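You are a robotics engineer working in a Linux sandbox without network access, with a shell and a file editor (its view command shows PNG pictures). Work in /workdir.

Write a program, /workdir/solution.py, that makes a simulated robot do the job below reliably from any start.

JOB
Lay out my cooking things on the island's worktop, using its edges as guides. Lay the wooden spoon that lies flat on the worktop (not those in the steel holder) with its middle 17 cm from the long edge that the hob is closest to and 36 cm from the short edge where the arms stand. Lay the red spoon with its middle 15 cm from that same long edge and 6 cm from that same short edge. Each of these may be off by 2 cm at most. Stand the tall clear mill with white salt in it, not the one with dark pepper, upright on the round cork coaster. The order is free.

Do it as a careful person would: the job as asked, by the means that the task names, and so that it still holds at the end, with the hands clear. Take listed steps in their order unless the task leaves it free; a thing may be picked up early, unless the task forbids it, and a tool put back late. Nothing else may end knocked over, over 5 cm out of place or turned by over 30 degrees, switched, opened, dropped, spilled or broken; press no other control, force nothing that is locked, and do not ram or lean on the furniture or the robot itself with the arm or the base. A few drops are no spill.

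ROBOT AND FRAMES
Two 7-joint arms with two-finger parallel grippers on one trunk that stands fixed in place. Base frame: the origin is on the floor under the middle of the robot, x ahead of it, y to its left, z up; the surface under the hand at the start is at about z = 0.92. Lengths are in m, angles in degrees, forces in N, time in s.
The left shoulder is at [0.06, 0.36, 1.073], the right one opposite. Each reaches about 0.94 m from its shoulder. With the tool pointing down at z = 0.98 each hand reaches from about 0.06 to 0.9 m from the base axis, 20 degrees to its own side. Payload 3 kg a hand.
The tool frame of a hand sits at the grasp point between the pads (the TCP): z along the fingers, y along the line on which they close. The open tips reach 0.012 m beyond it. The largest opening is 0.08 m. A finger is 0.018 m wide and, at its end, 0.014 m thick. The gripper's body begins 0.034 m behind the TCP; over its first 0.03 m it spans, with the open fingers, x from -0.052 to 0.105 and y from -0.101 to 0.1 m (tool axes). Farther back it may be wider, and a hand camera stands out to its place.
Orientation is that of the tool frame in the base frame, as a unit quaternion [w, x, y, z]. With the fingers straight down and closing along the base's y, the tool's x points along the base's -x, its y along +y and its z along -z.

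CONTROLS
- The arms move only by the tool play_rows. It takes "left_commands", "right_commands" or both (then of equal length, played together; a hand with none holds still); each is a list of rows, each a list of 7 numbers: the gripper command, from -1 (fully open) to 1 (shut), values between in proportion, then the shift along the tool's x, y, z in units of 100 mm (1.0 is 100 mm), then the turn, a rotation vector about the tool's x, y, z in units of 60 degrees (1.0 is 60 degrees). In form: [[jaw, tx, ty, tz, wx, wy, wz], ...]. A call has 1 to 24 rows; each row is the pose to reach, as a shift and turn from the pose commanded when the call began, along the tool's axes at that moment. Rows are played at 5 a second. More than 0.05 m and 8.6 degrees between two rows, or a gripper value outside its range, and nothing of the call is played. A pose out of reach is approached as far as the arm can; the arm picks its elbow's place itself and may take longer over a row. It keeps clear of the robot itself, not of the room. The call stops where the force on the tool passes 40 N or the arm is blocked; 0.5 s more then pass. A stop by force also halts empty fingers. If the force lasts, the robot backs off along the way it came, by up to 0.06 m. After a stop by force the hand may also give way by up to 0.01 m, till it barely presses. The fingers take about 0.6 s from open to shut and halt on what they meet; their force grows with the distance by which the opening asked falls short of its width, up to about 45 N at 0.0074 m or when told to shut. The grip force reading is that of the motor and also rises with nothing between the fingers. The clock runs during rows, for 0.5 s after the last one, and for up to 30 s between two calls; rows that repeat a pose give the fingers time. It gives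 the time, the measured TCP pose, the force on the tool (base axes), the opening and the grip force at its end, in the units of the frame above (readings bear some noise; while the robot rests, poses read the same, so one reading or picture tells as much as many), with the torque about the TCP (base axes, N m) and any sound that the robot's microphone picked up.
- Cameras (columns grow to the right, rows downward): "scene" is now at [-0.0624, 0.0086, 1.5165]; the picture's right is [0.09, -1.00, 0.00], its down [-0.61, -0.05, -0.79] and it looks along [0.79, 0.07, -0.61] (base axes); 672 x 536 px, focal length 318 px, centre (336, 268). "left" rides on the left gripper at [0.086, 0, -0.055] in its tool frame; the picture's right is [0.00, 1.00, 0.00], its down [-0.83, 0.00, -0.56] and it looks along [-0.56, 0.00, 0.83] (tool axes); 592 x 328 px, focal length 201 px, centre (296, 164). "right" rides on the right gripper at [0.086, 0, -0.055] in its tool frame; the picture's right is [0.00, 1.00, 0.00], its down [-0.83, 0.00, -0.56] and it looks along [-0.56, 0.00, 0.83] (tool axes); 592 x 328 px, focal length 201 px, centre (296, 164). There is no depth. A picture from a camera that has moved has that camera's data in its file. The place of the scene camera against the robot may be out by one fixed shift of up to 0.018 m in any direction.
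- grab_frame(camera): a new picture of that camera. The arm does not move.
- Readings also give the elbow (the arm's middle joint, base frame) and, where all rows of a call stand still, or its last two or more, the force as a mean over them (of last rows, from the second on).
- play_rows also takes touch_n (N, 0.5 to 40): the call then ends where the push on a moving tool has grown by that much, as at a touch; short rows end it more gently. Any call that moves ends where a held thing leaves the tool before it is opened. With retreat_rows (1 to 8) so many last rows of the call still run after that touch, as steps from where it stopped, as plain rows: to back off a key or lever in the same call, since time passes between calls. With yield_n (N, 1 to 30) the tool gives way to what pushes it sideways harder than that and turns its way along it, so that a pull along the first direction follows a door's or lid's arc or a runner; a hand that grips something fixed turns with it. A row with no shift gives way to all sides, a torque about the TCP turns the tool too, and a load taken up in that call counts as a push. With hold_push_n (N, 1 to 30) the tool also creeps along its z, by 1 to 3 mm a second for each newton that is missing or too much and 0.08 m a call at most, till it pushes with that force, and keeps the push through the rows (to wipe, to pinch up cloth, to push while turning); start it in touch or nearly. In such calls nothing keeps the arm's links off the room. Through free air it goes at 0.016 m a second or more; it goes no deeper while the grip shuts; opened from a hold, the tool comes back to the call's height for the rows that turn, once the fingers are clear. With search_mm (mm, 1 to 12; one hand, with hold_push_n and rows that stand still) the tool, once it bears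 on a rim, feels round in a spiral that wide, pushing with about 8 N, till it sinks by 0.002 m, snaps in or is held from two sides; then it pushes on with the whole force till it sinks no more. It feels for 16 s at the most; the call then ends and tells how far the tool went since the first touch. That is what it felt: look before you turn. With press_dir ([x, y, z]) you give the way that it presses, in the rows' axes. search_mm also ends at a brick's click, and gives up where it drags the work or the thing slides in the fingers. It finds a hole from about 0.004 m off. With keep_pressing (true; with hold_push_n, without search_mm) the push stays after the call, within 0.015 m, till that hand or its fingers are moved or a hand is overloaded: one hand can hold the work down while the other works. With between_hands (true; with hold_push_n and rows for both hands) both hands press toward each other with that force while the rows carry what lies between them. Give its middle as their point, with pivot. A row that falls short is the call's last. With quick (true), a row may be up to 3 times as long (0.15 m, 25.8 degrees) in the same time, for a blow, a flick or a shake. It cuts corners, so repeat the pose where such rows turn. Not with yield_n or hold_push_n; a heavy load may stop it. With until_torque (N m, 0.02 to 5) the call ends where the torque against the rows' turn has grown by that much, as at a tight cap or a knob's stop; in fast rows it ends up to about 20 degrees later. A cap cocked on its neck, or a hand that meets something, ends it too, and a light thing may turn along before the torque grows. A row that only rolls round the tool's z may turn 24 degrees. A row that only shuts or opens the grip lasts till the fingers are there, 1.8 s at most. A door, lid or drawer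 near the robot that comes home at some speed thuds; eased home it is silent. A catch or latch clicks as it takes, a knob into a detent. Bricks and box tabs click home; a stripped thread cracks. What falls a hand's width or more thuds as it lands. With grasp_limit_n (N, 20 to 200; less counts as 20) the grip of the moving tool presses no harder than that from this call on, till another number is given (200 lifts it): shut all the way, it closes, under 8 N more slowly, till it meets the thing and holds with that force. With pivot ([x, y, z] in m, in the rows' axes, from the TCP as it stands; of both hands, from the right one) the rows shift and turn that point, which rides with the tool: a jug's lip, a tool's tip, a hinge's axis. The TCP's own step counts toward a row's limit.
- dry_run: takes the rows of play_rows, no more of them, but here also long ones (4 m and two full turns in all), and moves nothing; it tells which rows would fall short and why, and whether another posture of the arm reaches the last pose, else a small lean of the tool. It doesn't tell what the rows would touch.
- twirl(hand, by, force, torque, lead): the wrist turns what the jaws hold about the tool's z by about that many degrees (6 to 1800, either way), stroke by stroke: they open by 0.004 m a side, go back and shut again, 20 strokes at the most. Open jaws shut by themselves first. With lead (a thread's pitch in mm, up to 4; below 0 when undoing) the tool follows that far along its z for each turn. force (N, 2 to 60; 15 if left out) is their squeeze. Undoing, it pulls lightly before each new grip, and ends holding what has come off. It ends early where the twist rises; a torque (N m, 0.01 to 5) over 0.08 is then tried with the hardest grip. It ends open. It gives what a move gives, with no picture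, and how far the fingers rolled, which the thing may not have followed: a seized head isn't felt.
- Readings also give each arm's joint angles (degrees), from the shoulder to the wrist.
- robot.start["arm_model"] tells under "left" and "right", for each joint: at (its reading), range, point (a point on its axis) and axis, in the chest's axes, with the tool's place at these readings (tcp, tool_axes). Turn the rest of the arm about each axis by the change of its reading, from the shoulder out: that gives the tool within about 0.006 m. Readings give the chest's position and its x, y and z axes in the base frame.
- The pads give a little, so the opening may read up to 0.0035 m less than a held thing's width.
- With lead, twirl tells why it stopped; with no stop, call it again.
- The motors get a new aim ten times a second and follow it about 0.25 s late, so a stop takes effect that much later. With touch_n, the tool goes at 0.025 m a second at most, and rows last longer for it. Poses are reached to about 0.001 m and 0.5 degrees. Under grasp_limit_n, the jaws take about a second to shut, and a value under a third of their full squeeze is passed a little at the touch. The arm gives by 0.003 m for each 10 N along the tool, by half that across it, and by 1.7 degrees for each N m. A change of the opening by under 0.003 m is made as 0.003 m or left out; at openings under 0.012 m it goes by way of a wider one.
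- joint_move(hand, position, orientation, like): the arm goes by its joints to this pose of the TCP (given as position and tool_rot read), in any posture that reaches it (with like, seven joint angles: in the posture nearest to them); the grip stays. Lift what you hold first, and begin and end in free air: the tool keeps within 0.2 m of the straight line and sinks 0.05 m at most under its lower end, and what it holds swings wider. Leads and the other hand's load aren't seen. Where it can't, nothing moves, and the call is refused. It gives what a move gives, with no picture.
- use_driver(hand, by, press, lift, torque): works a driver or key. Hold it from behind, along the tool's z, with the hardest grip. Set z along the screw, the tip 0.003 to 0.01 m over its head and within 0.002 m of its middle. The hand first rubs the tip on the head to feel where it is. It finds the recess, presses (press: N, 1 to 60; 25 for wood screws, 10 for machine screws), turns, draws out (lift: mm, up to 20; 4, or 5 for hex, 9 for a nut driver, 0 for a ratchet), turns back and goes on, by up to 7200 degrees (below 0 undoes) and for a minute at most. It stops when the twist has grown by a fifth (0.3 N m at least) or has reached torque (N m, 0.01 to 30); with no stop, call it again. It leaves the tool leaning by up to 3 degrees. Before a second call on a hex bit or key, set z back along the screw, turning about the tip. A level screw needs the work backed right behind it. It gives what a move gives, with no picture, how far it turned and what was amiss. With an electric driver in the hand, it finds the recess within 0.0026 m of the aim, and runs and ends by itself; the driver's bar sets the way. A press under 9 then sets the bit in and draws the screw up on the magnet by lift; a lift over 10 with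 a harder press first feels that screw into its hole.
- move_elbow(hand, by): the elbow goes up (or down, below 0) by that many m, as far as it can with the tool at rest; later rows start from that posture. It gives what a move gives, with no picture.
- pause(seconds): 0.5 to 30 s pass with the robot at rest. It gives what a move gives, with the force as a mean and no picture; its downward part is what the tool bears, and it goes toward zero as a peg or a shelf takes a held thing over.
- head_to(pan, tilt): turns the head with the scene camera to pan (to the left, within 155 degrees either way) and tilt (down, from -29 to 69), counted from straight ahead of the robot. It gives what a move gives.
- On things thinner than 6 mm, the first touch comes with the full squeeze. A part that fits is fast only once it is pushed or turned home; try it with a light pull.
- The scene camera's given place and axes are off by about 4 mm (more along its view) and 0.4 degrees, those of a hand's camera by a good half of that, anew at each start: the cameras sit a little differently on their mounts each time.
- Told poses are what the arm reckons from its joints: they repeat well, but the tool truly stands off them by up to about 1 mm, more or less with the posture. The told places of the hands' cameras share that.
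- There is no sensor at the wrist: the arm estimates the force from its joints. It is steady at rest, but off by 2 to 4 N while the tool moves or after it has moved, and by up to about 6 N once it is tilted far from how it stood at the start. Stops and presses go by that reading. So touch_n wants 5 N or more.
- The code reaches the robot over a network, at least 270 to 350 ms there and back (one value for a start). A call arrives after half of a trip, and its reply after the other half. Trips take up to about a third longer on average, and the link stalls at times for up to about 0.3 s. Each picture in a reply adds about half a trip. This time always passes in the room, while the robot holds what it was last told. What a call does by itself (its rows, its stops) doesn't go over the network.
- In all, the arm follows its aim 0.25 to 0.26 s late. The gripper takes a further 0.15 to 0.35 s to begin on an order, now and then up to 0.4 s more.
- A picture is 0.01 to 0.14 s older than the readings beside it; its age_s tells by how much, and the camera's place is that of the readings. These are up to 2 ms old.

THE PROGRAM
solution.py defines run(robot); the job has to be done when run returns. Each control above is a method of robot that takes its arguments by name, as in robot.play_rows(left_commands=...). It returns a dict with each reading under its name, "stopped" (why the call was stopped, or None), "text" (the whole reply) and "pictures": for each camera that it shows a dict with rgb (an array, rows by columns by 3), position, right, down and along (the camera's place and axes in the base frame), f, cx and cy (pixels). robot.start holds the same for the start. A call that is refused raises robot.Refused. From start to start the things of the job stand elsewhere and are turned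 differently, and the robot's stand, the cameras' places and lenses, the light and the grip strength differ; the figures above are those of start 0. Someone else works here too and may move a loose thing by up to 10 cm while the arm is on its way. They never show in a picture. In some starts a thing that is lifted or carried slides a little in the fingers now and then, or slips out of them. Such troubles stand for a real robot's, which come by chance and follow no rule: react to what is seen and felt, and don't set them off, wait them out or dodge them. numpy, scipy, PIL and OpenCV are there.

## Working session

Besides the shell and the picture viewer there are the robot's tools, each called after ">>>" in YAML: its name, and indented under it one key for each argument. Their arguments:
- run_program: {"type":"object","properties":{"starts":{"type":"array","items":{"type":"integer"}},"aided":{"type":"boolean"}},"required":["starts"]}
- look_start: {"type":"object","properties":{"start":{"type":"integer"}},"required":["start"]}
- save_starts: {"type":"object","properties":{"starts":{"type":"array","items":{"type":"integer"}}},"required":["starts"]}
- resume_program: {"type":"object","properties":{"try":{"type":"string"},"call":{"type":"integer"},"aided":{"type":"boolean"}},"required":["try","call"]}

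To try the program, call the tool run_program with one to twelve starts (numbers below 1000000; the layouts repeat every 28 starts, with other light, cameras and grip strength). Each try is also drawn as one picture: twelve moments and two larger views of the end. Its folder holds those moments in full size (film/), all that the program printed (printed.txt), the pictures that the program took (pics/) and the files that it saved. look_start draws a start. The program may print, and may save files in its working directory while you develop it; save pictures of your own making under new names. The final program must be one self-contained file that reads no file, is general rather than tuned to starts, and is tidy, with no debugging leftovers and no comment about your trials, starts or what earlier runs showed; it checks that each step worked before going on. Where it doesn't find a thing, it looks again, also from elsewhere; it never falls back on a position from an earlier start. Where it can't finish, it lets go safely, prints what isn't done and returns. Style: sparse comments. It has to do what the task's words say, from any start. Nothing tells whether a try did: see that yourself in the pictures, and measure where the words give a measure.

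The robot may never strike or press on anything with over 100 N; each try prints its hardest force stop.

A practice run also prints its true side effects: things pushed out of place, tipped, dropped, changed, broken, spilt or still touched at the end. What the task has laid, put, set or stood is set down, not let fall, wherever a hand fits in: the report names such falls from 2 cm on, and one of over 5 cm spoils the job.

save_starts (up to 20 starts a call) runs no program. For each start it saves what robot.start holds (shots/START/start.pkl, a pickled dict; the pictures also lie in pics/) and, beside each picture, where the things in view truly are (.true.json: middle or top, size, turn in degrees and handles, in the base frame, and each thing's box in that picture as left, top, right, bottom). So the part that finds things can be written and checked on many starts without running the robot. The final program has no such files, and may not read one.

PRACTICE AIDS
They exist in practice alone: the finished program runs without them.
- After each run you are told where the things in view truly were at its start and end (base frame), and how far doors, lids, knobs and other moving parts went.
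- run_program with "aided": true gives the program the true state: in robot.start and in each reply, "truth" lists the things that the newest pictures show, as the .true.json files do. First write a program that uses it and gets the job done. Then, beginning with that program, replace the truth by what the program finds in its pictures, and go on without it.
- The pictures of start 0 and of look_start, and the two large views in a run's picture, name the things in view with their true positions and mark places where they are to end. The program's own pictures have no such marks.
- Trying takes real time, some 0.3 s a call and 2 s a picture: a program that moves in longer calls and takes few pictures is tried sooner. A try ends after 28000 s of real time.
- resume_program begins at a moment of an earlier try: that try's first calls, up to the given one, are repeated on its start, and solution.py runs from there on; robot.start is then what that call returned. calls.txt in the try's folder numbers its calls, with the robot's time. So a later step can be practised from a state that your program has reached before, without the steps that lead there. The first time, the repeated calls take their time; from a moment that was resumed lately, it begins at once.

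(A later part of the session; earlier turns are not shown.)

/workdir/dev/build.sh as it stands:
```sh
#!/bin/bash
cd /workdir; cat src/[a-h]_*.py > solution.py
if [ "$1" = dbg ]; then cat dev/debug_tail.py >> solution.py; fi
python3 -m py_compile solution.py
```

View /workdir/runs/014_start2026/film.png

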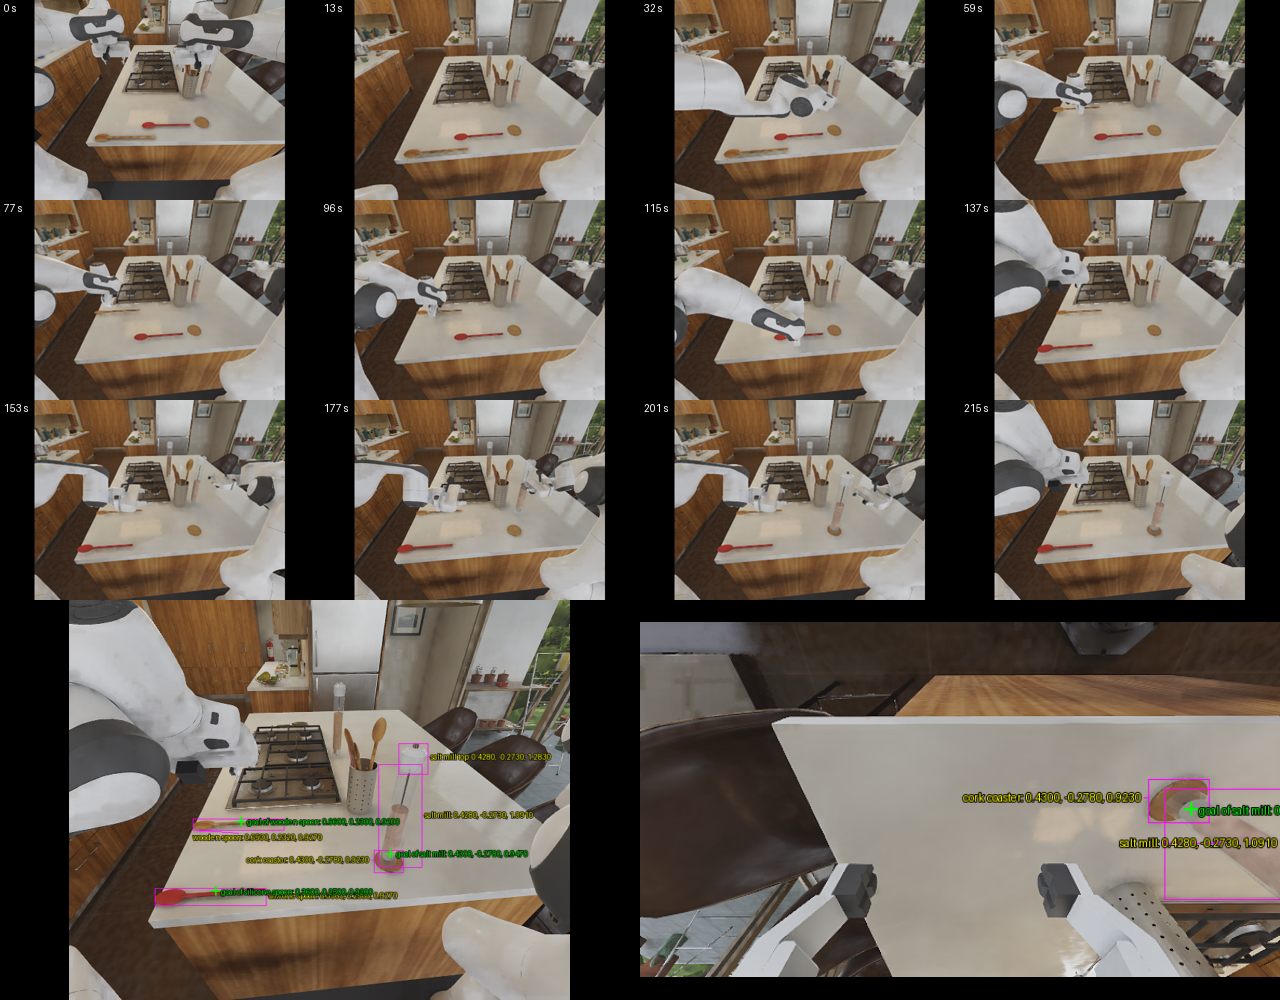

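>>> run_program:
  starts: [2028,2029,2030,2031,2032,2033,2034,2035,2036,2037,2038,2039]

```text
start 2028: the program ran to its end; ended at 245 s after 133 calls; force stops 0; side effects: none; picture: runs/015_start2028/film.png
truly, at the start (base frame, m): wooden spoon middle [0.43, 0.13, 0.927], turned 90.0 degrees; island far end top [0.55, 0.03, 0.92], turned 90.0 degrees; silicone spoon middle [0.679, 0.049, 0.927], turned 90.0 degrees; salt mill middle [0.927, -0.216, 1.085], turned -75.0 degrees; cork coaster middle [0.48, -0.285, 0.923], turned -50.0 degrees; wooden spoon middle [0.725, -0.258, 1.117], turned -153.0 degrees; wooden spoon middle [0.745, -0.216, 1.104], turned 129.0 degrees; wooden spoon middle [0.742, -0.235, 1.08], turned 131.0 degrees; silicone spatula middle [0.769, -0.213, 1.077], turned 121.0 degrees; salt mill top middle [0.927, -0.216, 1.277], turned to -0.0 degrees (shut 0.0, open 360.0); utensil holder middle [0.765, -0.245, 1.02], turned 90.0 degrees
truly, at the end (base frame, m): wooden spoon middle [0.709, 0.232, 0.927], turned 90.0 degrees; island far end top [0.55, 0.03, 0.92], turned 90.0 degrees; silicone spoon middle [0.405, 0.252, 0.927], turned 90.0 degrees; salt mill middle [0.478, -0.284, 1.091], turned -23.0 degrees; cork coaster middle [0.48, -0.285, 0.923], turned -50.0 degrees; salt mill top middle [0.478, -0.284, 1.283], turned to 0.7 degrees (shut 0.0, open 360.0)
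truly, parts that move: salt mill top turns from 0 (shut) to 360 (open) degrees: -0 at the start, -0 to 0.7 on the way, 0.7 at the end; pepper mill top turns from 0 (shut) to 360 (open) degrees: 0 at the start, 0 to 0 on the way, 0 at the end
Done.

start 2029: the program ran to its end; ended at 192 s after 109 calls; force stops 1, the hardest at 40 N; side effects: none; picture: runs/015_start2029/film.png
truly, at the start (base frame, m): wooden spoon middle [0.646, 0.118, 0.927], turned 90.0 degrees; island far end top [0.55, 0.08, 0.92], turned 90.0 degrees; silicone spoon middle [0.416, 0.221, 0.927], turned 90.0 degrees; salt mill middle [0.757, -0.313, 1.085], turned 125.0 degrees; cork coaster middle [0.384, -0.259, 0.923], turned -180.0 degrees; wooden spoon middle [0.725, -0.208, 1.117], turned -153.0 degrees; wooden spoon middle [0.745, -0.166, 1.104], turned 129.0 degrees; wooden spoon middle [0.742, -0.185, 1.08], turned 131.0 degrees; salt mill top middle [0.757, -0.313, 1.277], turned to 0.0 degrees (shut 0.0, open 360.0); silicone spatula middle [0.769, -0.163, 1.077], turned 121.0 degrees; utensil holder middle [0.765, -0.195, 1.02], turned 90.0 degrees
truly, at the end (base frame, m): wooden spoon middle [0.709, 0.282, 0.927], turned 90.0 degrees; island far end top [0.55, 0.08, 0.92], turned 90.0 degrees; silicone spoon middle [0.41, 0.3, 0.927], turned 90.0 degrees; salt mill middle [0.38, -0.252, 1.091], turned 165.0 degrees; cork coaster middle [0.384, -0.259, 0.923], turned -180.0 degrees; salt mill top middle [0.38, -0.252, 1.283], turned to 0.9 degrees (shut 0.0, open 360.0)
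truly, parts that move: salt mill top turns from 0 (shut) to 360 (open) degrees: 0 at the start, 0 to 0.9 on the way, 0.9 at the end
Done.

start 2030: the program ran to its end; ended at 204 s after 119 calls; force stops 0; side effects: none; picture: runs/015_start2030/film.png
truly, at the start (base frame, m): wooden spoon middle [0.395, 0.191, 0.927], turned 90.0 degrees; island far end top [0.55, 0.03, 0.92], turned 90.0 degrees; silicone spoon middle [0.611, 0.029, 0.927], turned 90.0 degrees; salt mill middle [0.851, -0.372, 1.085], turned 100.0 degrees; cork coaster middle [0.466, -0.298, 0.923], turned -178.0 degrees; wooden spoon middle [0.745, -0.216, 1.104], turned 129.0 degrees; wooden spoon middle [0.725, -0.258, 1.117], turned -153.0 degrees; wooden spoon middle [0.742, -0.235, 1.08], turned 131.0 degrees; silicone spatula middle [0.769, -0.213, 1.077], turned 121.0 degrees; utensil holder middle [0.765, -0.245, 1.02], turned 90.0 degrees
truly, at the end (base frame, m): wooden spoon middle [0.706, 0.23, 0.927], turned 90.0 degrees; island far end top [0.55, 0.03, 0.92], turned 90.0 degrees; silicone spoon middle [0.406, 0.251, 0.927], turned 90.0 degrees; salt mill middle [0.462, -0.289, 1.091], turned 155.0 degrees; cork coaster middle [0.466, -0.298, 0.923], turned -177.0 degrees; salt mill top middle [0.462, -0.288, 1.283], turned to 0.0 degrees (shut 0.0, open 360.0)
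truly, parts that move: salt mill top turns from 0 (shut) to 360 (open) degrees: 0 at the start, 0 to 0 on the way, 0 at the end
Done.

start 2031: the program ran to its end; ended at 196 s after 106 calls; force stops 0; side effects: none; picture: runs/015_start2031/film.png
truly, at the start (base frame, m): wooden spoon middle [0.359, 0.159, 0.927], turned 90.0 degrees; island far end top [0.5, 0.03, 0.92], turned 90.0 degrees; silicone spoon middle [0.434, 0.082, 0.927], turned 90.0 degrees; salt mill middle [0.865, -0.337, 1.085], turned 22.0 degrees; cork coaster middle [0.49, -0.192, 0.923], turned -29.0 degrees; wooden spoon middle [0.695, -0.216, 1.104], turned 129.0 degrees; wooden spoon middle [0.675, -0.258, 1.117], turned -153.0 degrees; wooden spoon middle [0.692, -0.235, 1.08], turned 131.0 degrees; silicone spatula middle [0.719, -0.213, 1.077], turned 121.0 degrees; utensil holder middle [0.715, -0.245, 1.02], turned 90.0 degrees; right back burner cap middle [0.892, -0.058, 0.949], turned 180.0 degrees
truly, at the end (base frame, m): wooden spoon middle [0.657, 0.23, 0.927], turned 90.0 degrees; island far end top [0.5, 0.03, 0.92], turned 90.0 degrees; silicone spoon middle [0.357, 0.251, 0.927], turned 89.0 degrees; salt mill middle [0.49, -0.19, 1.091], turned 38.0 degrees; cork coaster middle [0.49, -0.192, 0.923], turned -29.0 degrees; salt mill top middle [0.49, -0.19, 1.283], turned to 0.3 degrees (shut 0.0, open 360.0)
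truly, parts that move: salt mill top turns from 0 (shut) to 360 (open) degrees: -0 at the start, -0 to 0.3 on the way, 0.3 at the end; right front burner knob turns from 0 (shut) to 160 (open) degrees: 0 at the start, 0 to 0 on the way, 0 at the end; pepper mill top turns from 0 (shut) to 360 (open) degrees: 0 at the start, 0 to 0 on the way, 0 at the end
Done.

start 2032: the program ran to its end; ended at 191 s after 106 calls; force stops 0; side effects: none; picture: runs/015_start2032/film.png
truly, at the start (base frame, m): wooden spoon middle [0.401, 0.116, 0.927], turned 90.0 degrees; island far end top [0.55, 0.08, 0.92], turned 90.0 degrees; silicone spoon middle [0.491, 0.199, 0.927], turned 90.0 degrees; salt mill middle [0.896, -0.32, 1.085], turned -27.0 degrees; cork coaster middle [0.414, -0.14, 0.923], turned -106.0 degrees; wooden spoon middle [0.725, -0.208, 1.117], turned -153.0 degrees; wooden spoon middle [0.745, -0.166, 1.104], turned 129.0 degrees; wooden spoon middle [0.742, -0.185, 1.08], turned 131.0 degrees; silicone spatula middle [0.769, -0.163, 1.077], turned 121.0 degrees; utensil holder middle [0.765, -0.195, 1.02], turned 90.0 degrees
truly, at the end (base frame, m): wooden spoon middle [0.708, 0.282, 0.927], turned 90.0 degrees; island far end top [0.55, 0.08, 0.92], turned 90.0 degrees; silicone spoon middle [0.405, 0.304, 0.927], turned 90.0 degrees; salt mill middle [0.413, -0.138, 1.091], turned 29.0 degrees; cork coaster middle [0.414, -0.14, 0.923], turned -106.0 degrees; salt mill top middle [0.413, -0.138, 1.283], turned to 0.0 degrees (shut 0.0, open 360.0)
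truly, parts that move: salt mill top turns from 0 (shut) to 360 (open) degrees: -0 at the start, -0 to -0 on the way, 0 at the end; right front burner knob turns from 0 (shut) to 160 (open) degrees: 0 at the start, 0 to 0 on the way, 0 at the end; pepper mill top turns from 0 (shut) to 360 (open) degrees: 0 at the start, 0 to 0 on the way, 0 at the end
Done.

start 2033: the program ran to its end; ended at 287 s after 160 calls; force stops 0; side effects: none; picture: runs/015_start2033/film.png
truly, at the start (base frame, m): wooden spoon middle [0.627, -0.033, 0.927], turned 90.0 degrees; island far end top [0.6, 0.03, 0.92], turned 90.0 degrees; silicone spoon middle [0.72, 0.034, 0.927], turned 90.0 degrees; salt mill middle [0.908, -0.35, 1.085], turned -94.0 degrees; cork coaster middle [0.517, -0.089, 0.923], turned -118.0 degrees; wooden spoon middle [0.775, -0.258, 1.117], turned -153.0 degrees; wooden spoon middle [0.795, -0.216, 1.104], turned 129.0 degrees; wooden spoon middle [0.792, -0.235, 1.08], turned 131.0 degrees; silicone spatula middle [0.819, -0.213, 1.077], turned 121.0 degrees
truly, at the end (base frame, m): wooden spoon middle [0.76, 0.231, 0.927], turned 90.0 degrees; island far end top [0.6, 0.03, 0.92], turned 90.0 degrees; silicone spoon middle [0.463, 0.25, 0.927], turned 90.0 degrees; salt mill middle [0.52, -0.086, 1.091], turned -65.0 degrees; cork coaster middle [0.517, -0.089, 0.923], turned -118.0 degrees; salt mill top middle [0.52, -0.086, 1.283], turned to 0.2 degrees (shut 0.0, open 360.0)
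truly, parts that move: salt mill top turns from 0 (shut) to 360 (open) degrees: -0 at the start, -0.1 to 0.3 on the way, 0.2 at the end; right front burner knob turns from 0 (shut) to 160 (open) degrees: 0 at the start, 0 to 0 on the way, 0 at the end; pepper mill top turns from 0 (shut) to 360 (open) degrees: 0 at the start, 0 to 0 on the way, 0 at the end
Trouble: the salt mill has slid down to its cap
Done.

start 2034: the program ran to its end; ended at 222 s after 125 calls; force stops 0; side effects: none; picture: runs/015_start2034/film.png
truly, at the start (base frame, m): wooden spoon middle [0.332, 0.148, 0.927], turned 90.0 degrees; island far end top [0.5, 0.03, 0.92], turned 90.0 degrees; silicone spoon middle [0.442, -0.009, 0.927], turned 90.0 degrees; salt mill middle [0.953, -0.348, 1.085], turned 120.0 degrees; cork coaster middle [0.355, -0.212, 0.923], turned 6.0 degrees; wooden spoon middle [0.675, -0.258, 1.117], turned -153.0 degrees; wooden spoon middle [0.695, -0.216, 1.104], turned 129.0 degrees; wooden spoon middle [0.692, -0.235, 1.08], turned 131.0 degrees; silicone spatula middle [0.719, -0.213, 1.077], turned 121.0 degrees; utensil holder middle [0.715, -0.245, 1.02], turned 90.0 degrees; right front burner cap middle [0.892, 0.167, 0.949], turned -180.0 degrees; right hob grate middle [0.892, 0.052, 0.949], turned -180.0 degrees
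truly, at the end (base frame, m): wooden spoon middle [0.664, 0.23, 0.927], turned 89.0 degrees; island far end top [0.5, 0.03, 0.92], turned 90.0 degrees; silicone spoon middle [0.36, 0.252, 0.927], turned 90.0 degrees; salt mill middle [0.352, -0.209, 1.091], turned -165.0 degrees; cork coaster middle [0.355, -0.212, 0.923], turned 6.0 degrees; salt mill top middle [0.352, -0.209, 1.283], turned to -0.8 degrees (shut 0.0, open 360.0)
truly, parts that move: salt mill top turns from 0 (shut) to 360 (open) degrees: -0 at the start, -0.8 to -0 on the way, -0.8 at the end; right front burner knob turns from 0 (shut) to 160 (open) degrees: 0 at the start, 0 to 0 on the way, 0 at the end; pepper mill top turns from 0 (shut) to 360 (open) degrees: 0 at the start, 0 to 0 on the way, 0 at the end
Done.

start 2035: the program ran to its end; ended at 303 s after 203 calls; force stops 0; side effects: none; picture: runs/015_start2035/film.png
truly, at the start (base frame, m): wooden spoon middle [0.334, 0.28, 0.927], turned 90.0 degrees; island far end top [0.5, 0.08, 0.92], turned 90.0 degrees; silicone spoon middle [0.326, -0.056, 0.927], turned 90.0 degrees; salt mill middle [0.9, -0.171, 1.085], turned -68.0 degrees; cork coaster middle [0.432, -0.249, 0.923], turned -1.0 degrees; wooden spoon middle [0.675, -0.208, 1.117], turned -153.0 degrees; wooden spoon middle [0.695, -0.166, 1.104], turned 129.0 degrees; wooden spoon middle [0.692, -0.185, 1.08], turned 131.0 degrees; silicone spatula middle [0.719, -0.163, 1.077], turned 121.0 degrees; utensil holder middle [0.715, -0.195, 1.02], turned 90.0 degrees; salt mill top middle [0.9, -0.171, 1.277], turned to -0.0 degrees (shut 0.0, open 360.0); right front burner cap middle [0.892, 0.217, 0.949], turned -180.0 degrees
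truly, at the end (base frame, m): wooden spoon middle [0.653, 0.28, 0.927], turned 90.0 degrees; island far end top [0.5, 0.08, 0.92], turned 90.0 degrees; silicone spoon middle [0.353, 0.303, 0.927], turned 89.0 degrees; salt mill middle [0.426, -0.243, 1.091], turned -29.0 degrees; cork coaster middle [0.432, -0.249, 0.923], turned -1.0 degrees; salt mill top middle [0.426, -0.243, 1.283], turned to 3.1 degrees (shut 0.0, open 360.0)
truly, parts that move: salt mill top turns from 0 (shut) to 360 (open) degrees: -0 at the start, -0 to 3.1 on the way, 3.1 at the end; right front burner knob turns from 0 (shut) to 160 (open) degrees: 0 at the start, 0 to 0 on the way, 0 at the end; pepper mill top turns from 0 (shut) to 360 (open) degrees: 0 at the start, 0 to 0 on the way, 0 at the end
Done.

start 2036: the program ran to its end; ended at 214 s after 122 calls; force stops 0; side effects: none; picture: runs/015_start2036/film.png
truly, at the start (base frame, m): wooden spoon middle [0.579, 0.021, 0.927], turned 90.0 degrees; island far end top [0.5, 0.08, 0.92], turned 90.0 degrees; silicone spoon middle [0.653, 0.096, 0.927], turned 90.0 degrees; salt mill middle [0.816, -0.384, 1.085], turned 39.0 degrees; cork coaster middle [0.358, -0.226, 0.923], turned 39.0 degrees; wooden spoon middle [0.675, -0.208, 1.117], turned -153.0 degrees; wooden spoon middle [0.695, -0.166, 1.104], turned 129.0 degrees; wooden spoon middle [0.692, -0.185, 1.08], turned 131.0 degrees; silicone spatula middle [0.719, -0.163, 1.077], turned 121.0 degrees; utensil holder middle [0.715, -0.195, 1.02], turned 90.0 degrees
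truly, at the end (base frame, m): wooden spoon middle [0.656, 0.279, 0.927], turned 90.0 degrees; island far end top [0.5, 0.08, 0.92], turned 90.0 degrees; silicone spoon middle [0.356, 0.301, 0.927], turned 90.0 degrees; salt mill middle [0.358, -0.226, 1.091], turned 109.0 degrees; cork coaster middle [0.358, -0.226, 0.923], turned 39.0 degrees; salt mill top middle [0.358, -0.226, 1.283], turned to -0.7 degrees (shut 0.0, open 360.0)
truly, parts that move: salt mill top turns from 0 (shut) to 360 (open) degrees: -0 at the start, -0.7 to -0 on the way, -0.7 at the end; right front burner knob turns from 0 (shut) to 160 (open) degrees: 0 at the start, 0 to 0 on the way, 0 at the end
Done.

start 2037: the program ran to its end; ended at 181 s after 102 calls; force stops 0; side effects: none; picture: runs/015_start2037/film.png
truly, at the start (base frame, m): wooden spoon middle [0.595, 0.241, 0.927], turned 90.0 degrees; island far end top [0.5, 0.03, 0.92], turned 90.0 degrees; silicone spoon middle [0.395, 0.167, 0.927], turned 90.0 degrees; salt mill middle [0.876, -0.41, 1.085], turned 120.0 degrees; cork coaster middle [0.435, -0.297, 0.923], turned 77.0 degrees; wooden spoon middle [0.675, -0.258, 1.117], turned -153.0 degrees; wooden spoon middle [0.695, -0.216, 1.104], turned 129.0 degrees; wooden spoon middle [0.692, -0.235, 1.08], turned 131.0 degrees; silicone spatula middle [0.719, -0.213, 1.077], turned 121.0 degrees; utensil holder middle [0.715, -0.245, 1.02], turned 90.0 degrees; right front burner cap middle [0.892, 0.167, 0.949], turned -180.0 degrees
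truly, at the end (base frame, m): wooden spoon middle [0.66, 0.23, 0.927], turned 89.0 degrees; island far end top [0.5, 0.03, 0.92], turned 90.0 degrees; silicone spoon middle [0.356, 0.253, 0.927], turned 90.0 degrees; salt mill middle [0.434, -0.289, 1.091], turned 158.0 degrees; cork coaster middle [0.435, -0.297, 0.923], turned 77.0 degrees; salt mill top middle [0.434, -0.289, 1.283], turned to 0.0 degrees (shut 0.0, open 360.0)
truly, parts that move: salt mill top turns from 0 (shut) to 360 (open) degrees: -0 at the start, -0 to -0 on the way, 0 at the end; right front burner knob turns from 0 (shut) to 160 (open) degrees: 0 at the start, 0 to 0 on the way, 0 at the end; pepper mill top turns from 0 (shut) to 360 (open) degrees: 0 at the start, 0 to 0 on the way, 0 at the end
Done.

start 2038: the program ran to its end; ended at 183 s after 101 calls; force stops 0; side effects: none; picture: runs/015_start2038/film.png
truly, at the start (base frame, m): wooden spoon middle [0.327, -0.073, 0.927], turned 90.0 degrees; island far end top [0.5, -0.02, 0.92], turned 90.0 degrees; silicone spoon middle [0.46, 0.155, 0.927], turned 90.0 degrees; salt mill middle [0.873, -0.471, 1.085], turned 68.0 degrees; cork coaster middle [0.496, -0.358, 0.923], turned 127.0 degrees; wooden spoon middle [0.675, -0.308, 1.117], turned -153.0 degrees; wooden spoon middle [0.695, -0.266, 1.104], turned 129.0 degrees; wooden spoon middle [0.692, -0.285, 1.08], turned 131.0 degrees; silicone spatula middle [0.719, -0.263, 1.077], turned 121.0 degrees; utensil holder middle [0.715, -0.295, 1.02], turned 90.0 degrees
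truly, at the end (base frame, m): wooden spoon middle [0.653, 0.186, 0.927], turned 89.0 degrees; island far end top [0.5, -0.02, 0.92], turned 90.0 degrees; silicone spoon middle [0.349, 0.203, 0.927], turned 89.0 degrees; salt mill middle [0.495, -0.354, 1.091], turned 112.0 degrees; cork coaster middle [0.496, -0.358, 0.923], turned 127.0 degrees; salt mill top middle [0.495, -0.354, 1.283], turned to -0.1 degrees (shut 0.0, open 360.0)
truly, parts that move: salt mill top turns from 0 (shut) to 360 (open) degrees: -0 at the start, -0.1 to -0 on the way, -0.1 at the end; right front burner knob turns from 0 (shut) to 160 (open) degrees: 0 at the start, 0 to 0 on the way, 0 at the end; pepper mill top turns from 0 (shut) to 360 (open) degrees: 0 at the start, 0 to 0 on the way, 0 at the end
Done.

start 2039: the program ran to its end; ended at 221 s after 118 calls; force stops 0; side effects: none; picture: runs/015_start2039/film.png
truly, at the start (base frame, m): wooden spoon middle [0.535, -0.06, 0.927], turned 90.0 degrees; island far end top [0.5, 0.03, 0.92], turned 90.0 degrees; silicone spoon middle [0.469, -0.032, 0.927], turned 90.0 degrees; salt mill middle [0.999, -0.373, 1.085], turned 162.0 degrees; cork coaster middle [0.374, -0.043, 0.923], turned -20.0 degrees; wooden spoon middle [0.675, -0.258, 1.117], turned -153.0 degrees; wooden spoon middle [0.695, -0.216, 1.104], turned 129.0 degrees; wooden spoon middle [0.692, -0.235, 1.08], turned 131.0 degrees; silicone spatula middle [0.719, -0.213, 1.077], turned 121.0 degrees; utensil holder middle [0.715, -0.245, 1.02], turned 90.0 degrees
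truly, at the end (base frame, m): wooden spoon middle [0.656, 0.232, 0.927], turned 90.0 degrees; island far end top [0.5, 0.03, 0.92], turned 90.0 degrees; silicone spoon middle [0.354, 0.251, 0.927], turned 90.0 degrees; salt mill middle [0.372, -0.039, 1.091], turned -99.0 degrees; cork coaster middle [0.374, -0.043, 0.923], turned -20.0 degrees; salt mill top middle [0.372, -0.039, 1.283], turned to 0.0 degrees (shut 0.0, open 360.0)
truly, parts that move: right front burner knob turns from 0 (shut) to 160 (open) degrees: 0 at the start, 0 to 0 on the way, 0 at the end; salt mill top turns from 0 (shut) to 360 (open) degrees: -0 at the start, -0 to -0 on the way, 0 at the end; pepper mill top turns from 0 (shut) to 360 (open) degrees: 0 at the start, 0 to 0 on the way, 0 at the end
Done.
```

```bash
cd /workdir && head -5 runs/015_start2029/calls.txt | cut -c1-400; echo ...; sed -n 70,112p runs/015_start2029/calls.txt | cut -c1-260; ls runs/015_start2029 runs/015_start2029/pics | head -70
```

```text
1 1.9 s play_rows
2 5.6 s play_rows
3 7.2 s head_to
4 7.6 s grab_frame
5 12.7 s joint_move
...
70 133.3 s play_rows
71 133.6 s grab_frame
72 134.2 s grab_frame
73 134.8 s grab_frame
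74 140.6 s play_rows
75 141.0 s grab_frame
76 141.6 s grab_frame
77 142.2 s grab_frame
78 144.3 s play_rows
79 144.7 s grab_frame
80 145.3 s grab_frame
81 145.9 s grab_frame
82 148.6 s play_rows
83 148.9 s grab_frame
84 149.5 s grab_frame
85 150.1 s grab_frame
86 152.7 s play_rows
87 153.1 s grab_frame
88 153.7 s grab_frame
89 154.3 s grab_frame
90 158.2 s play_rows
91 158.7 s grab_frame
92 159.2 s grab_frame
93 159.9 s grab_frame
94 164.9 s play_rows
95 165.4 s grab_frame
96 166.0 s grab_frame
97 166.7 s grab_frame
98 171.0 s play_rows
99 173.1 s play_rows
100 176.5 s play_rows
101 176.9 s grab_frame
102 177.6 s grab_frame
103 178.3 s grab_frame
104 184.8 s joint_move
105 185.2 s grab_frame
106 186.2 s grab_frame
107 186.8 s grab_frame
108 187.5 s grab_frame
109 191.5 s joint_move
runs/015_start2029:
calls.txt
film
film.png
pics
printed.txt
solution.py

runs/015_start2029/pics:
000_left.json
000_left.png
000_right.json
000_right.png
000_scene.json
000_scene.png
005_scene.json
005_scene.png
008_right.json
008_right.png
010_left.json
010_left.png
014_left.json
014_left.png
018_left.json
018_left.png
022_left.json
022_left.png
025_left.json
025_left.png
027_left.json
027_left.png
035_left.json
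035_left.png
045_left.json
045_left.png
047_left.json
047_left.png
050_left.json
050_left.png
058_left.json
058_left.png
068_left.json
068_left.png
069_right.json
069_right.png
072_left.json
072_left.png
073_scene.json
073_scene.png
075_right.json
075_right.png
078_right.json
078_right.png
080_right.json
080_right.png
085_left.json
085_left.png
086_scene.json
086_scene.png
087_right.json
087_right.png
089_left.json
089_left.png
091_scene.json
091_scene.png
092_right.json
092_right.png
094_left.json
094_left.png
095_scene.json
```

```bash
cd /workdir && sed -n 60,205p runs/015_start2035/calls.txt | cut -c1-170
```

```text
60 114.1 s play_rows
61 119.0 s play_rows
62 119.2 s grab_frame
63 120.8 s play_rows
64 122.9 s play_rows
65 123.9 s play_rows
66 125.7 s play_rows
67 127.5 s play_rows
68 129.0 s play_rows
69 131.5 s joint_move
70 131.9 s grab_frame
71 132.8 s grab_frame
72 139.1 s joint_move
73 139.4 s grab_frame
74 139.9 s grab_frame
75 143.8 s joint_move
76 144.2 s grab_frame
77 146.8 s play_rows
78 147.1 s grab_frame
79 149.4 s play_rows
80 149.8 s grab_frame
81 152.6 s play_rows
82 154.7 s play_rows
83 156.5 s play_rows
84 156.8 s grab_frame
85 157.3 s grab_frame
86 157.8 s grab_frame
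87 160.1 s play_rows
88 160.3 s grab_frame
89 160.9 s grab_frame
90 161.5 s grab_frame
91 166.8 s play_rows
92 167.1 s grab_frame
93 167.6 s grab_frame
94 168.2 s grab_frame
95 170.3 s play_rows
96 170.7 s grab_frame
97 171.2 s grab_frame
98 171.7 s grab_frame
99 173.8 s play_rows
100 174.1 s grab_frame
101 174.6 s grab_frame
102 175.2 s grab_frame
103 177.5 s play_rows
104 177.8 s grab_frame
105 178.3 s grab_frame
106 178.9 s grab_frame
107 181.5 s play_rows
108 181.8 s grab_frame
109 182.3 s grab_frame
110 182.9 s grab_frame
111 184.9 s play_rows
112 185.2 s grab_frame
113 185.7 s grab_frame
114 186.2 s grab_frame
115 188.8 s play_rows
116 189.1 s grab_frame
117 189.6 s grab_frame
118 190.2 s grab_frame
119 192.9 s play_rows
120 193.2 s grab_frame
121 193.7 s grab_frame
122 194.3 s grab_frame
123 197.2 s play_rows
124 197.5 s grab_frame
125 198.1 s grab_frame
126 198.7 s grab_frame
127 201.6 s play_rows
128 201.9 s grab_frame
129 202.4 s grab_frame
130 203.1 s grab_frame
131 205.4 s play_rows
132 205.8 s grab_frame
133 206.3 s grab_frame
134 206.9 s grab_frame
135 209.7 s play_rows
136 210.0 s grab_frame
137 210.5 s grab_frame
138 211.1 s grab_frame
139 213.6 s play_rows
140 213.9 s grab_frame
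141 214.5 s grab_frame
142 215.1 s grab_frame
143 218.0 s play_rows
144 218.3 s grab_frame
145 218.8 s grab_frame
146 219.4 s grab_frame
147 224.9 s play_rows
148 225.2 s grab_frame
149 225.7 s grab_frame
150 226.3 s grab_frame
151 228.3 s play_rows
152 228.6 s grab_frame
153 229.2 s grab_frame
154 229.7 s grab_frame
155 235.3 s play_rows
156 235.6 s grab_frame
157 236.1 s grab_frame
158 236.7 s grab_frame
159 239.1 s play_rows
160 239.4 s grab_frame
161 239.9 s grab_frame
162 240.5 s grab_frame
163 246.4 s play_rows
164 246.8 s grab_frame
165 247.3 s grab_frame
166 247.8 s grab_frame
167 253.9 s play_rows
168 254.2 s grab_frame
169 254.7 s grab_frame
170 255.2 s grab_frame
171 257.4 s play_rows
172 257.8 s grab_frame
173 258.3 s grab_frame
174 258.9 s grab_frame
175 261.6 s play_rows
176 262.0 s grab_frame
177 262.4 s grab_frame
178 263.0 s grab_frame
179 265.6 s play_rows
180 265.9 s grab_frame
181 266.4 s grab_frame
182 267.0 s grab_frame
183 270.4 s play_rows
184 270.7 s grab_frame
185 271.2 s grab_frame
186 271.8 s grab_frame
187 276.7 s play_rows
188 277.1 s grab_frame
189 277.6 s grab_frame
190 278.1 s grab_frame
191 282.4 s play_rows
192 284.4 s play_rows
193 287.7 s play_rows
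194 288.0 s grab_frame
195 288.5 s grab_frame
196 289.1 s grab_frame
197 295.1 s joint_move
198 295.4 s grab_frame
199 296.4 s grab_frame
200 296.9 s grab_frame
201 297.5 s grab_frame
202 300.3 s joint_move
203 302.5 s joint_move
```

View /workdir/runs/015_start2029/film.png

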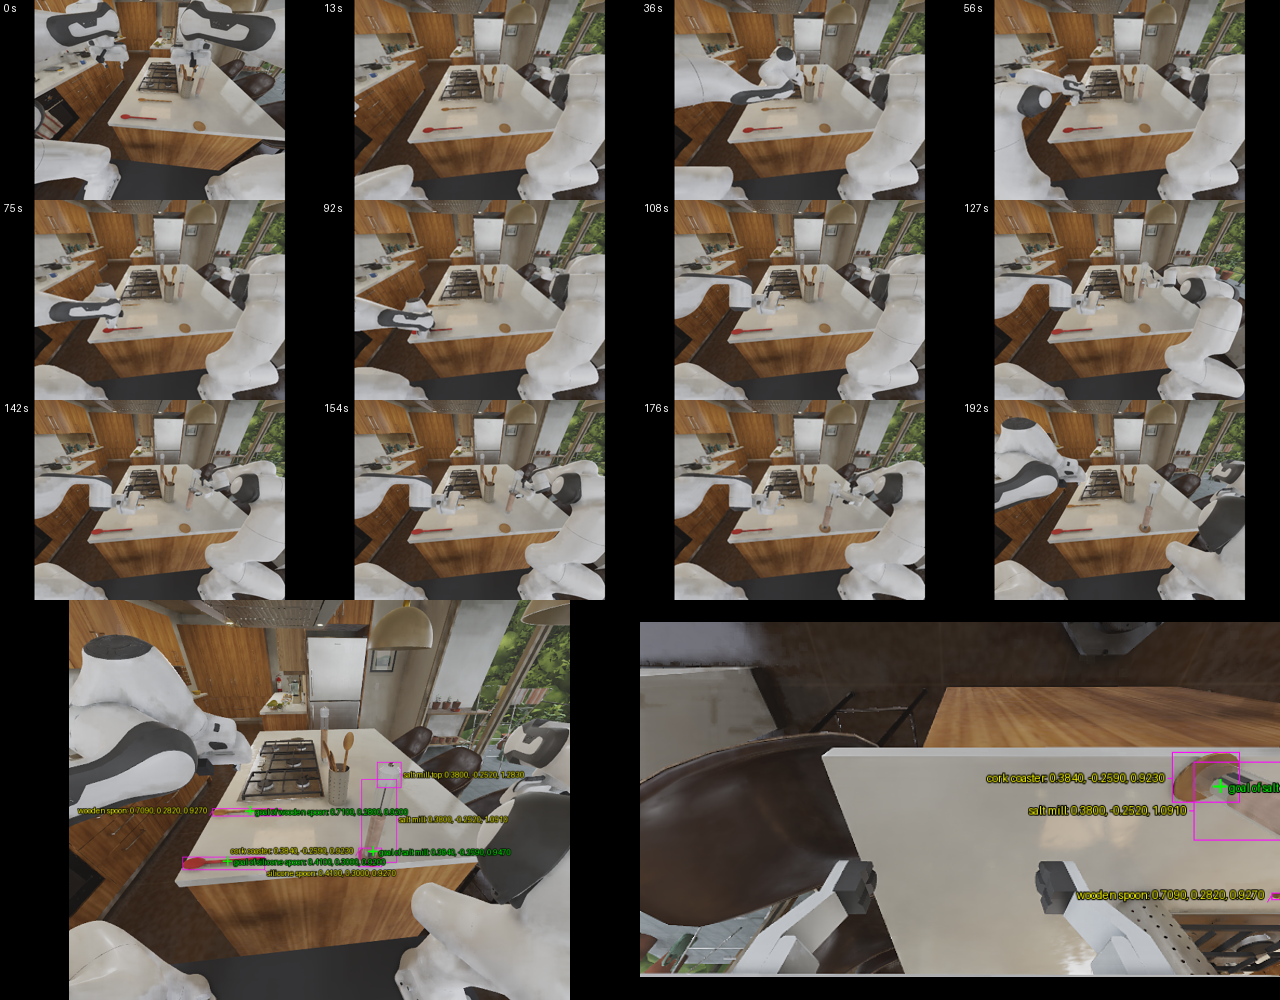

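```bash
cd /workdir && cp solution.py dev/final_014.py && sed -n 1,70p runs/015_start2029/calls.txt | paste - - - - | column -t; cat runs/015_start2029/printed.txt; cat dev/debug_tail.py; cat dev/lg.sh; cat runs/015_start2029/pics/025_left.json
```

```text
Done.


import time as _time, pickle as _pickle
np.set_printoptions(precision=3, suppress=True, linewidth=200)
_log = open('dbg.txt', 'w')
def _short(v):
    if isinstance(v, np.ndarray): return np.round(v, 4).tolist() if v.size < 12 else f'arr{v.shape}'
    if isinstance(v, (float, np.floating)): return round(float(v), 4)
    if isinstance(v, (tuple, list)): return [_short(x) for x in v][:8]
    if isinstance(v, (str, int, bool, np.bool_)) or v is None: return v
    return type(v).__name__
def _wrap(owner, name):
    f = owner[name] if isinstance(owner, dict) else getattr(owner, name)
    def g(*a, **k):
        t = _time.process_time()
        try: r = f(*a, **k)
        except Exception as e:
            print('  !', name, repr(e), file=_log, flush=True); raise
        print(' ', name, [_short(x) for x in a if isinstance(x, (str, float))], '->', _short(r), _short(a[0].hold) if name == 'see_hold' else _short(a[0].world.coaster) if name == 'spot_coaster' else '', '%.1fs' % (_time.process_time() - t), file=_log, flush=True)
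        return r
    if isinstance(owner, dict): owner[name] = g
    else: setattr(owner, name, g)
for _n in ('find_post', 'find_spoon', 'find_coaster', 'find_edges', 'find_hob'): _wrap(globals(), _n)
for _c, _ns in ((Spoons, ('plan', 'sight', 'next_move', 'miss', 'slide')), (Mill, ('plan', 'best_ways', 'see_hold', 'stands_on_coaster')), (Scout, ('mill_in_place', 'spot_coaster'))):
    for _n in _ns: _wrap(_c, _n)
_call = Rig.call
_count = [0]
def _logged(self, name, **k):
    r = _call(self, name, **k); _count[0] += 1
    side = 'left' if 'left_commands' in k or k.get('hand') == 'left' else 'right'
    if name == 'grab_frame':
        tr = [(t['name'][:8], t['centre'], t.get('tilt')) for t in r.get('truth') or [] if t['name'] in ('salt mill', 'cork coaster', 'silicone spoon') or t['name'] == 'wooden spoon' and t['centre'][2] < 1.02]
        print(_count[0], 'pic', k['camera'], tr, file=_log, flush=True)
        _pickle.dump(dict(pic=r['pictures'][k['camera']], cam=k['camera'], truth=r.get('truth'), now={a: b for a, b in self.now.items() if a not in ('pictures', 'truth', 'text')}), open('v%03d.pkl' % _count[0], 'wb'))
    else:
        print(_count[0], name, side, 't', r.get('t'), r[side + '_position'], 'w', r[side + '_grip_width'], 'F', r[side + '_force'], 'q', np.round(r[side + '_joint angles']).astype(int).tolist(), r['stopped'] or '', file=_log, flush=True)
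        if 'short' in r['text']: print('   TEXT', [l for l in r['text'].splitlines() if 'short' in l], file=_log, flush=True)
    return r
Rig.call = _logged
_run = run
def run(robot):
    _pickle.dump(dict(robot.start), open('start.pkl', 'wb'))
    _run(robot)
#!/bin/bash
# lg.sh run from to
sed -E "s/\('wooden s'/(W/; s/\('silicone'/(R/; s/\('salt mil'/(M/; s/\('cork coa'/(C/; s/play_rows/pr/; s/joint_move/jm/; s/ [0-9.]+s$//; s/([0-9]\.[0-9]{4})[0-9]+/\1/g" /workdir/runs/$1/dbg.txt | awk -v a=$2 -v b=$3 '/^[0-9]/{n=$1} n>=a && n<=b' | cut -c1-${4:-190}
{"position": [0.6486, 0.2441, 1.0793], "right": [1.0, 0.0009, 0.0002], "down": [0.0006, -0.8295, 0.5585], "along": [0.0006, -0.5585, -0.8295], "f": 200.7, "cx": 296.0, "cy": 164.0, "age_s": 0.051}bash: column: command not found
```

```bash
cd /workdir && sed -n 1,70p runs/015_start2029/calls.txt | paste - - - - ; dev/build.sh dbg
```

```text
1 1.9 s play_rows	2 5.6 s play_rows	3 7.2 s head_to	4 7.6 s grab_frame
5 12.7 s joint_move	6 13.0 s grab_frame	7 17.0 s joint_move	8 17.4 s grab_frame
9 21.6 s joint_move	10 25.4 s joint_move	11 25.8 s grab_frame	12 30.6 s joint_move
13 33.1 s joint_move	14 33.4 s grab_frame	15 36.1 s joint_move	16 38.3 s joint_move
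17 38.8 s grab_frame	18 43.2 s joint_move	19 43.6 s grab_frame	20 45.6 s play_rows
21 46.1 s grab_frame	22 47.6 s play_rows	23 49.7 s play_rows	24 51.6 s play_rows
25 53.4 s play_rows	26 56.4 s play_rows	27 56.8 s grab_frame	28 58.5 s play_rows
29 60.6 s play_rows	30 61.8 s play_rows	31 63.0 s play_rows	32 64.9 s play_rows
33 66.6 s play_rows	34 69.7 s joint_move	35 70.1 s grab_frame	36 74.3 s joint_move
37 74.7 s grab_frame	38 76.7 s play_rows	39 77.1 s grab_frame	40 78.6 s play_rows
41 80.7 s play_rows	42 82.6 s play_rows	43 84.2 s play_rows	44 85.9 s play_rows
45 86.3 s grab_frame	46 88.0 s play_rows	47 90.5 s play_rows	48 91.5 s play_rows
49 93.2 s play_rows	50 95.1 s play_rows	51 96.8 s play_rows	52 99.5 s joint_move
53 99.9 s grab_frame	54 100.8 s grab_frame	55 107.1 s joint_move	56 107.5 s grab_frame
57 108.1 s grab_frame	58 112.2 s joint_move	59 112.6 s grab_frame	60 115.3 s play_rows
61 115.7 s grab_frame	62 118.0 s play_rows	63 118.3 s grab_frame	64 121.4 s play_rows
65 123.8 s play_rows	66 125.7 s play_rows	67 126.1 s grab_frame	68 126.8 s grab_frame
69 127.4 s grab_frame	70 133.3 s play_rows		
```

>>> run_program:
  starts: [2029,2035]
  aided: true

```text
start 2029: the program ran to its end; ended at 179 s after 97 calls; force stops 0; side effects: none; picture: runs/016_start2029/film.png
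truly, at the start (base frame, m): wooden spoon middle [0.646, 0.118, 0.927], turned 90.0 degrees; island far end top [0.55, 0.08, 0.92], turned 90.0 degrees; silicone spoon middle [0.416, 0.221, 0.927], turned 90.0 degrees; salt mill middle [0.757, -0.313, 1.085], turned 125.0 degrees; cork coaster middle [0.384, -0.259, 0.923], turned -180.0 degrees; wooden spoon middle [0.725, -0.208, 1.117], turned -153.0 degrees; wooden spoon middle [0.745, -0.166, 1.104], turned 129.0 degrees; wooden spoon middle [0.742, -0.185, 1.08], turned 131.0 degrees; salt mill top middle [0.757, -0.313, 1.277], turned to 0.0 degrees (shut 0.0, open 360.0); silicone spatula middle [0.769, -0.163, 1.077], turned 121.0 degrees; utensil holder middle [0.765, -0.195, 1.02], turned 90.0 degrees
truly, at the end (base frame, m): wooden spoon middle [0.709, 0.28, 0.927], turned 90.0 degrees; island far end top [0.55, 0.08, 0.92], turned 90.0 degrees; silicone spoon middle [0.41, 0.301, 0.927], turned 89.0 degrees; salt mill middle [0.383, -0.257, 1.091], turned 165.0 degrees; cork coaster middle [0.384, -0.259, 0.923], turned 180.0 degrees; salt mill top middle [0.383, -0.256, 1.283], turned to 0.6 degrees (shut 0.0, open 360.0)
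truly, parts that move: salt mill top turns from 0 (shut) to 360 (open) degrees: 0 at the start, 0 to 0.6 on the way, 0.6 at the end
Done.

start 2035: the program ran to its end; ended at 255 s after 156 calls; force stops 0; side effects: none; picture: runs/016_start2035/film.png
truly, at the start (base frame, m): wooden spoon middle [0.334, 0.28, 0.927], turned 90.0 degrees; island far end top [0.5, 0.08, 0.92], turned 90.0 degrees; silicone spoon middle [0.326, -0.056, 0.927], turned 90.0 degrees; salt mill middle [0.9, -0.171, 1.085], turned -68.0 degrees; cork coaster middle [0.432, -0.249, 0.923], turned -1.0 degrees; wooden spoon middle [0.675, -0.208, 1.117], turned -153.0 degrees; wooden spoon middle [0.695, -0.166, 1.104], turned 129.0 degrees; wooden spoon middle [0.692, -0.185, 1.08], turned 131.0 degrees; silicone spatula middle [0.719, -0.163, 1.077], turned 121.0 degrees; utensil holder middle [0.715, -0.195, 1.02], turned 90.0 degrees; salt mill top middle [0.9, -0.171, 1.277], turned to -0.0 degrees (shut 0.0, open 360.0); right front burner cap middle [0.892, 0.217, 0.949], turned -180.0 degrees
truly, at the end (base frame, m): wooden spoon middle [0.652, 0.283, 0.927], turned 90.0 degrees; island far end top [0.5, 0.08, 0.92], turned 90.0 degrees; silicone spoon middle [0.353, 0.304, 0.927], turned 90.0 degrees; salt mill middle [0.426, -0.244, 1.091], turned -10.0 degrees; cork coaster middle [0.432, -0.249, 0.923], turned -1.0 degrees; salt mill top middle [0.426, -0.244, 1.283], turned to 0.6 degrees (shut 0.0, open 360.0)
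truly, parts that move: salt mill top turns from 0 (shut) to 360 (open) degrees: -0 at the start, -0 to 0.6 on the way, 0.6 at the end; right front burner knob turns from 0 (shut) to 160 (open) degrees: 0 at the start, 0 to 0 on the way, 0 at the end; pepper mill top turns from 0 (shut) to 360 (open) degrees: 0 at the start, 0 to 0 on the way, 0 at the end
Done.
```

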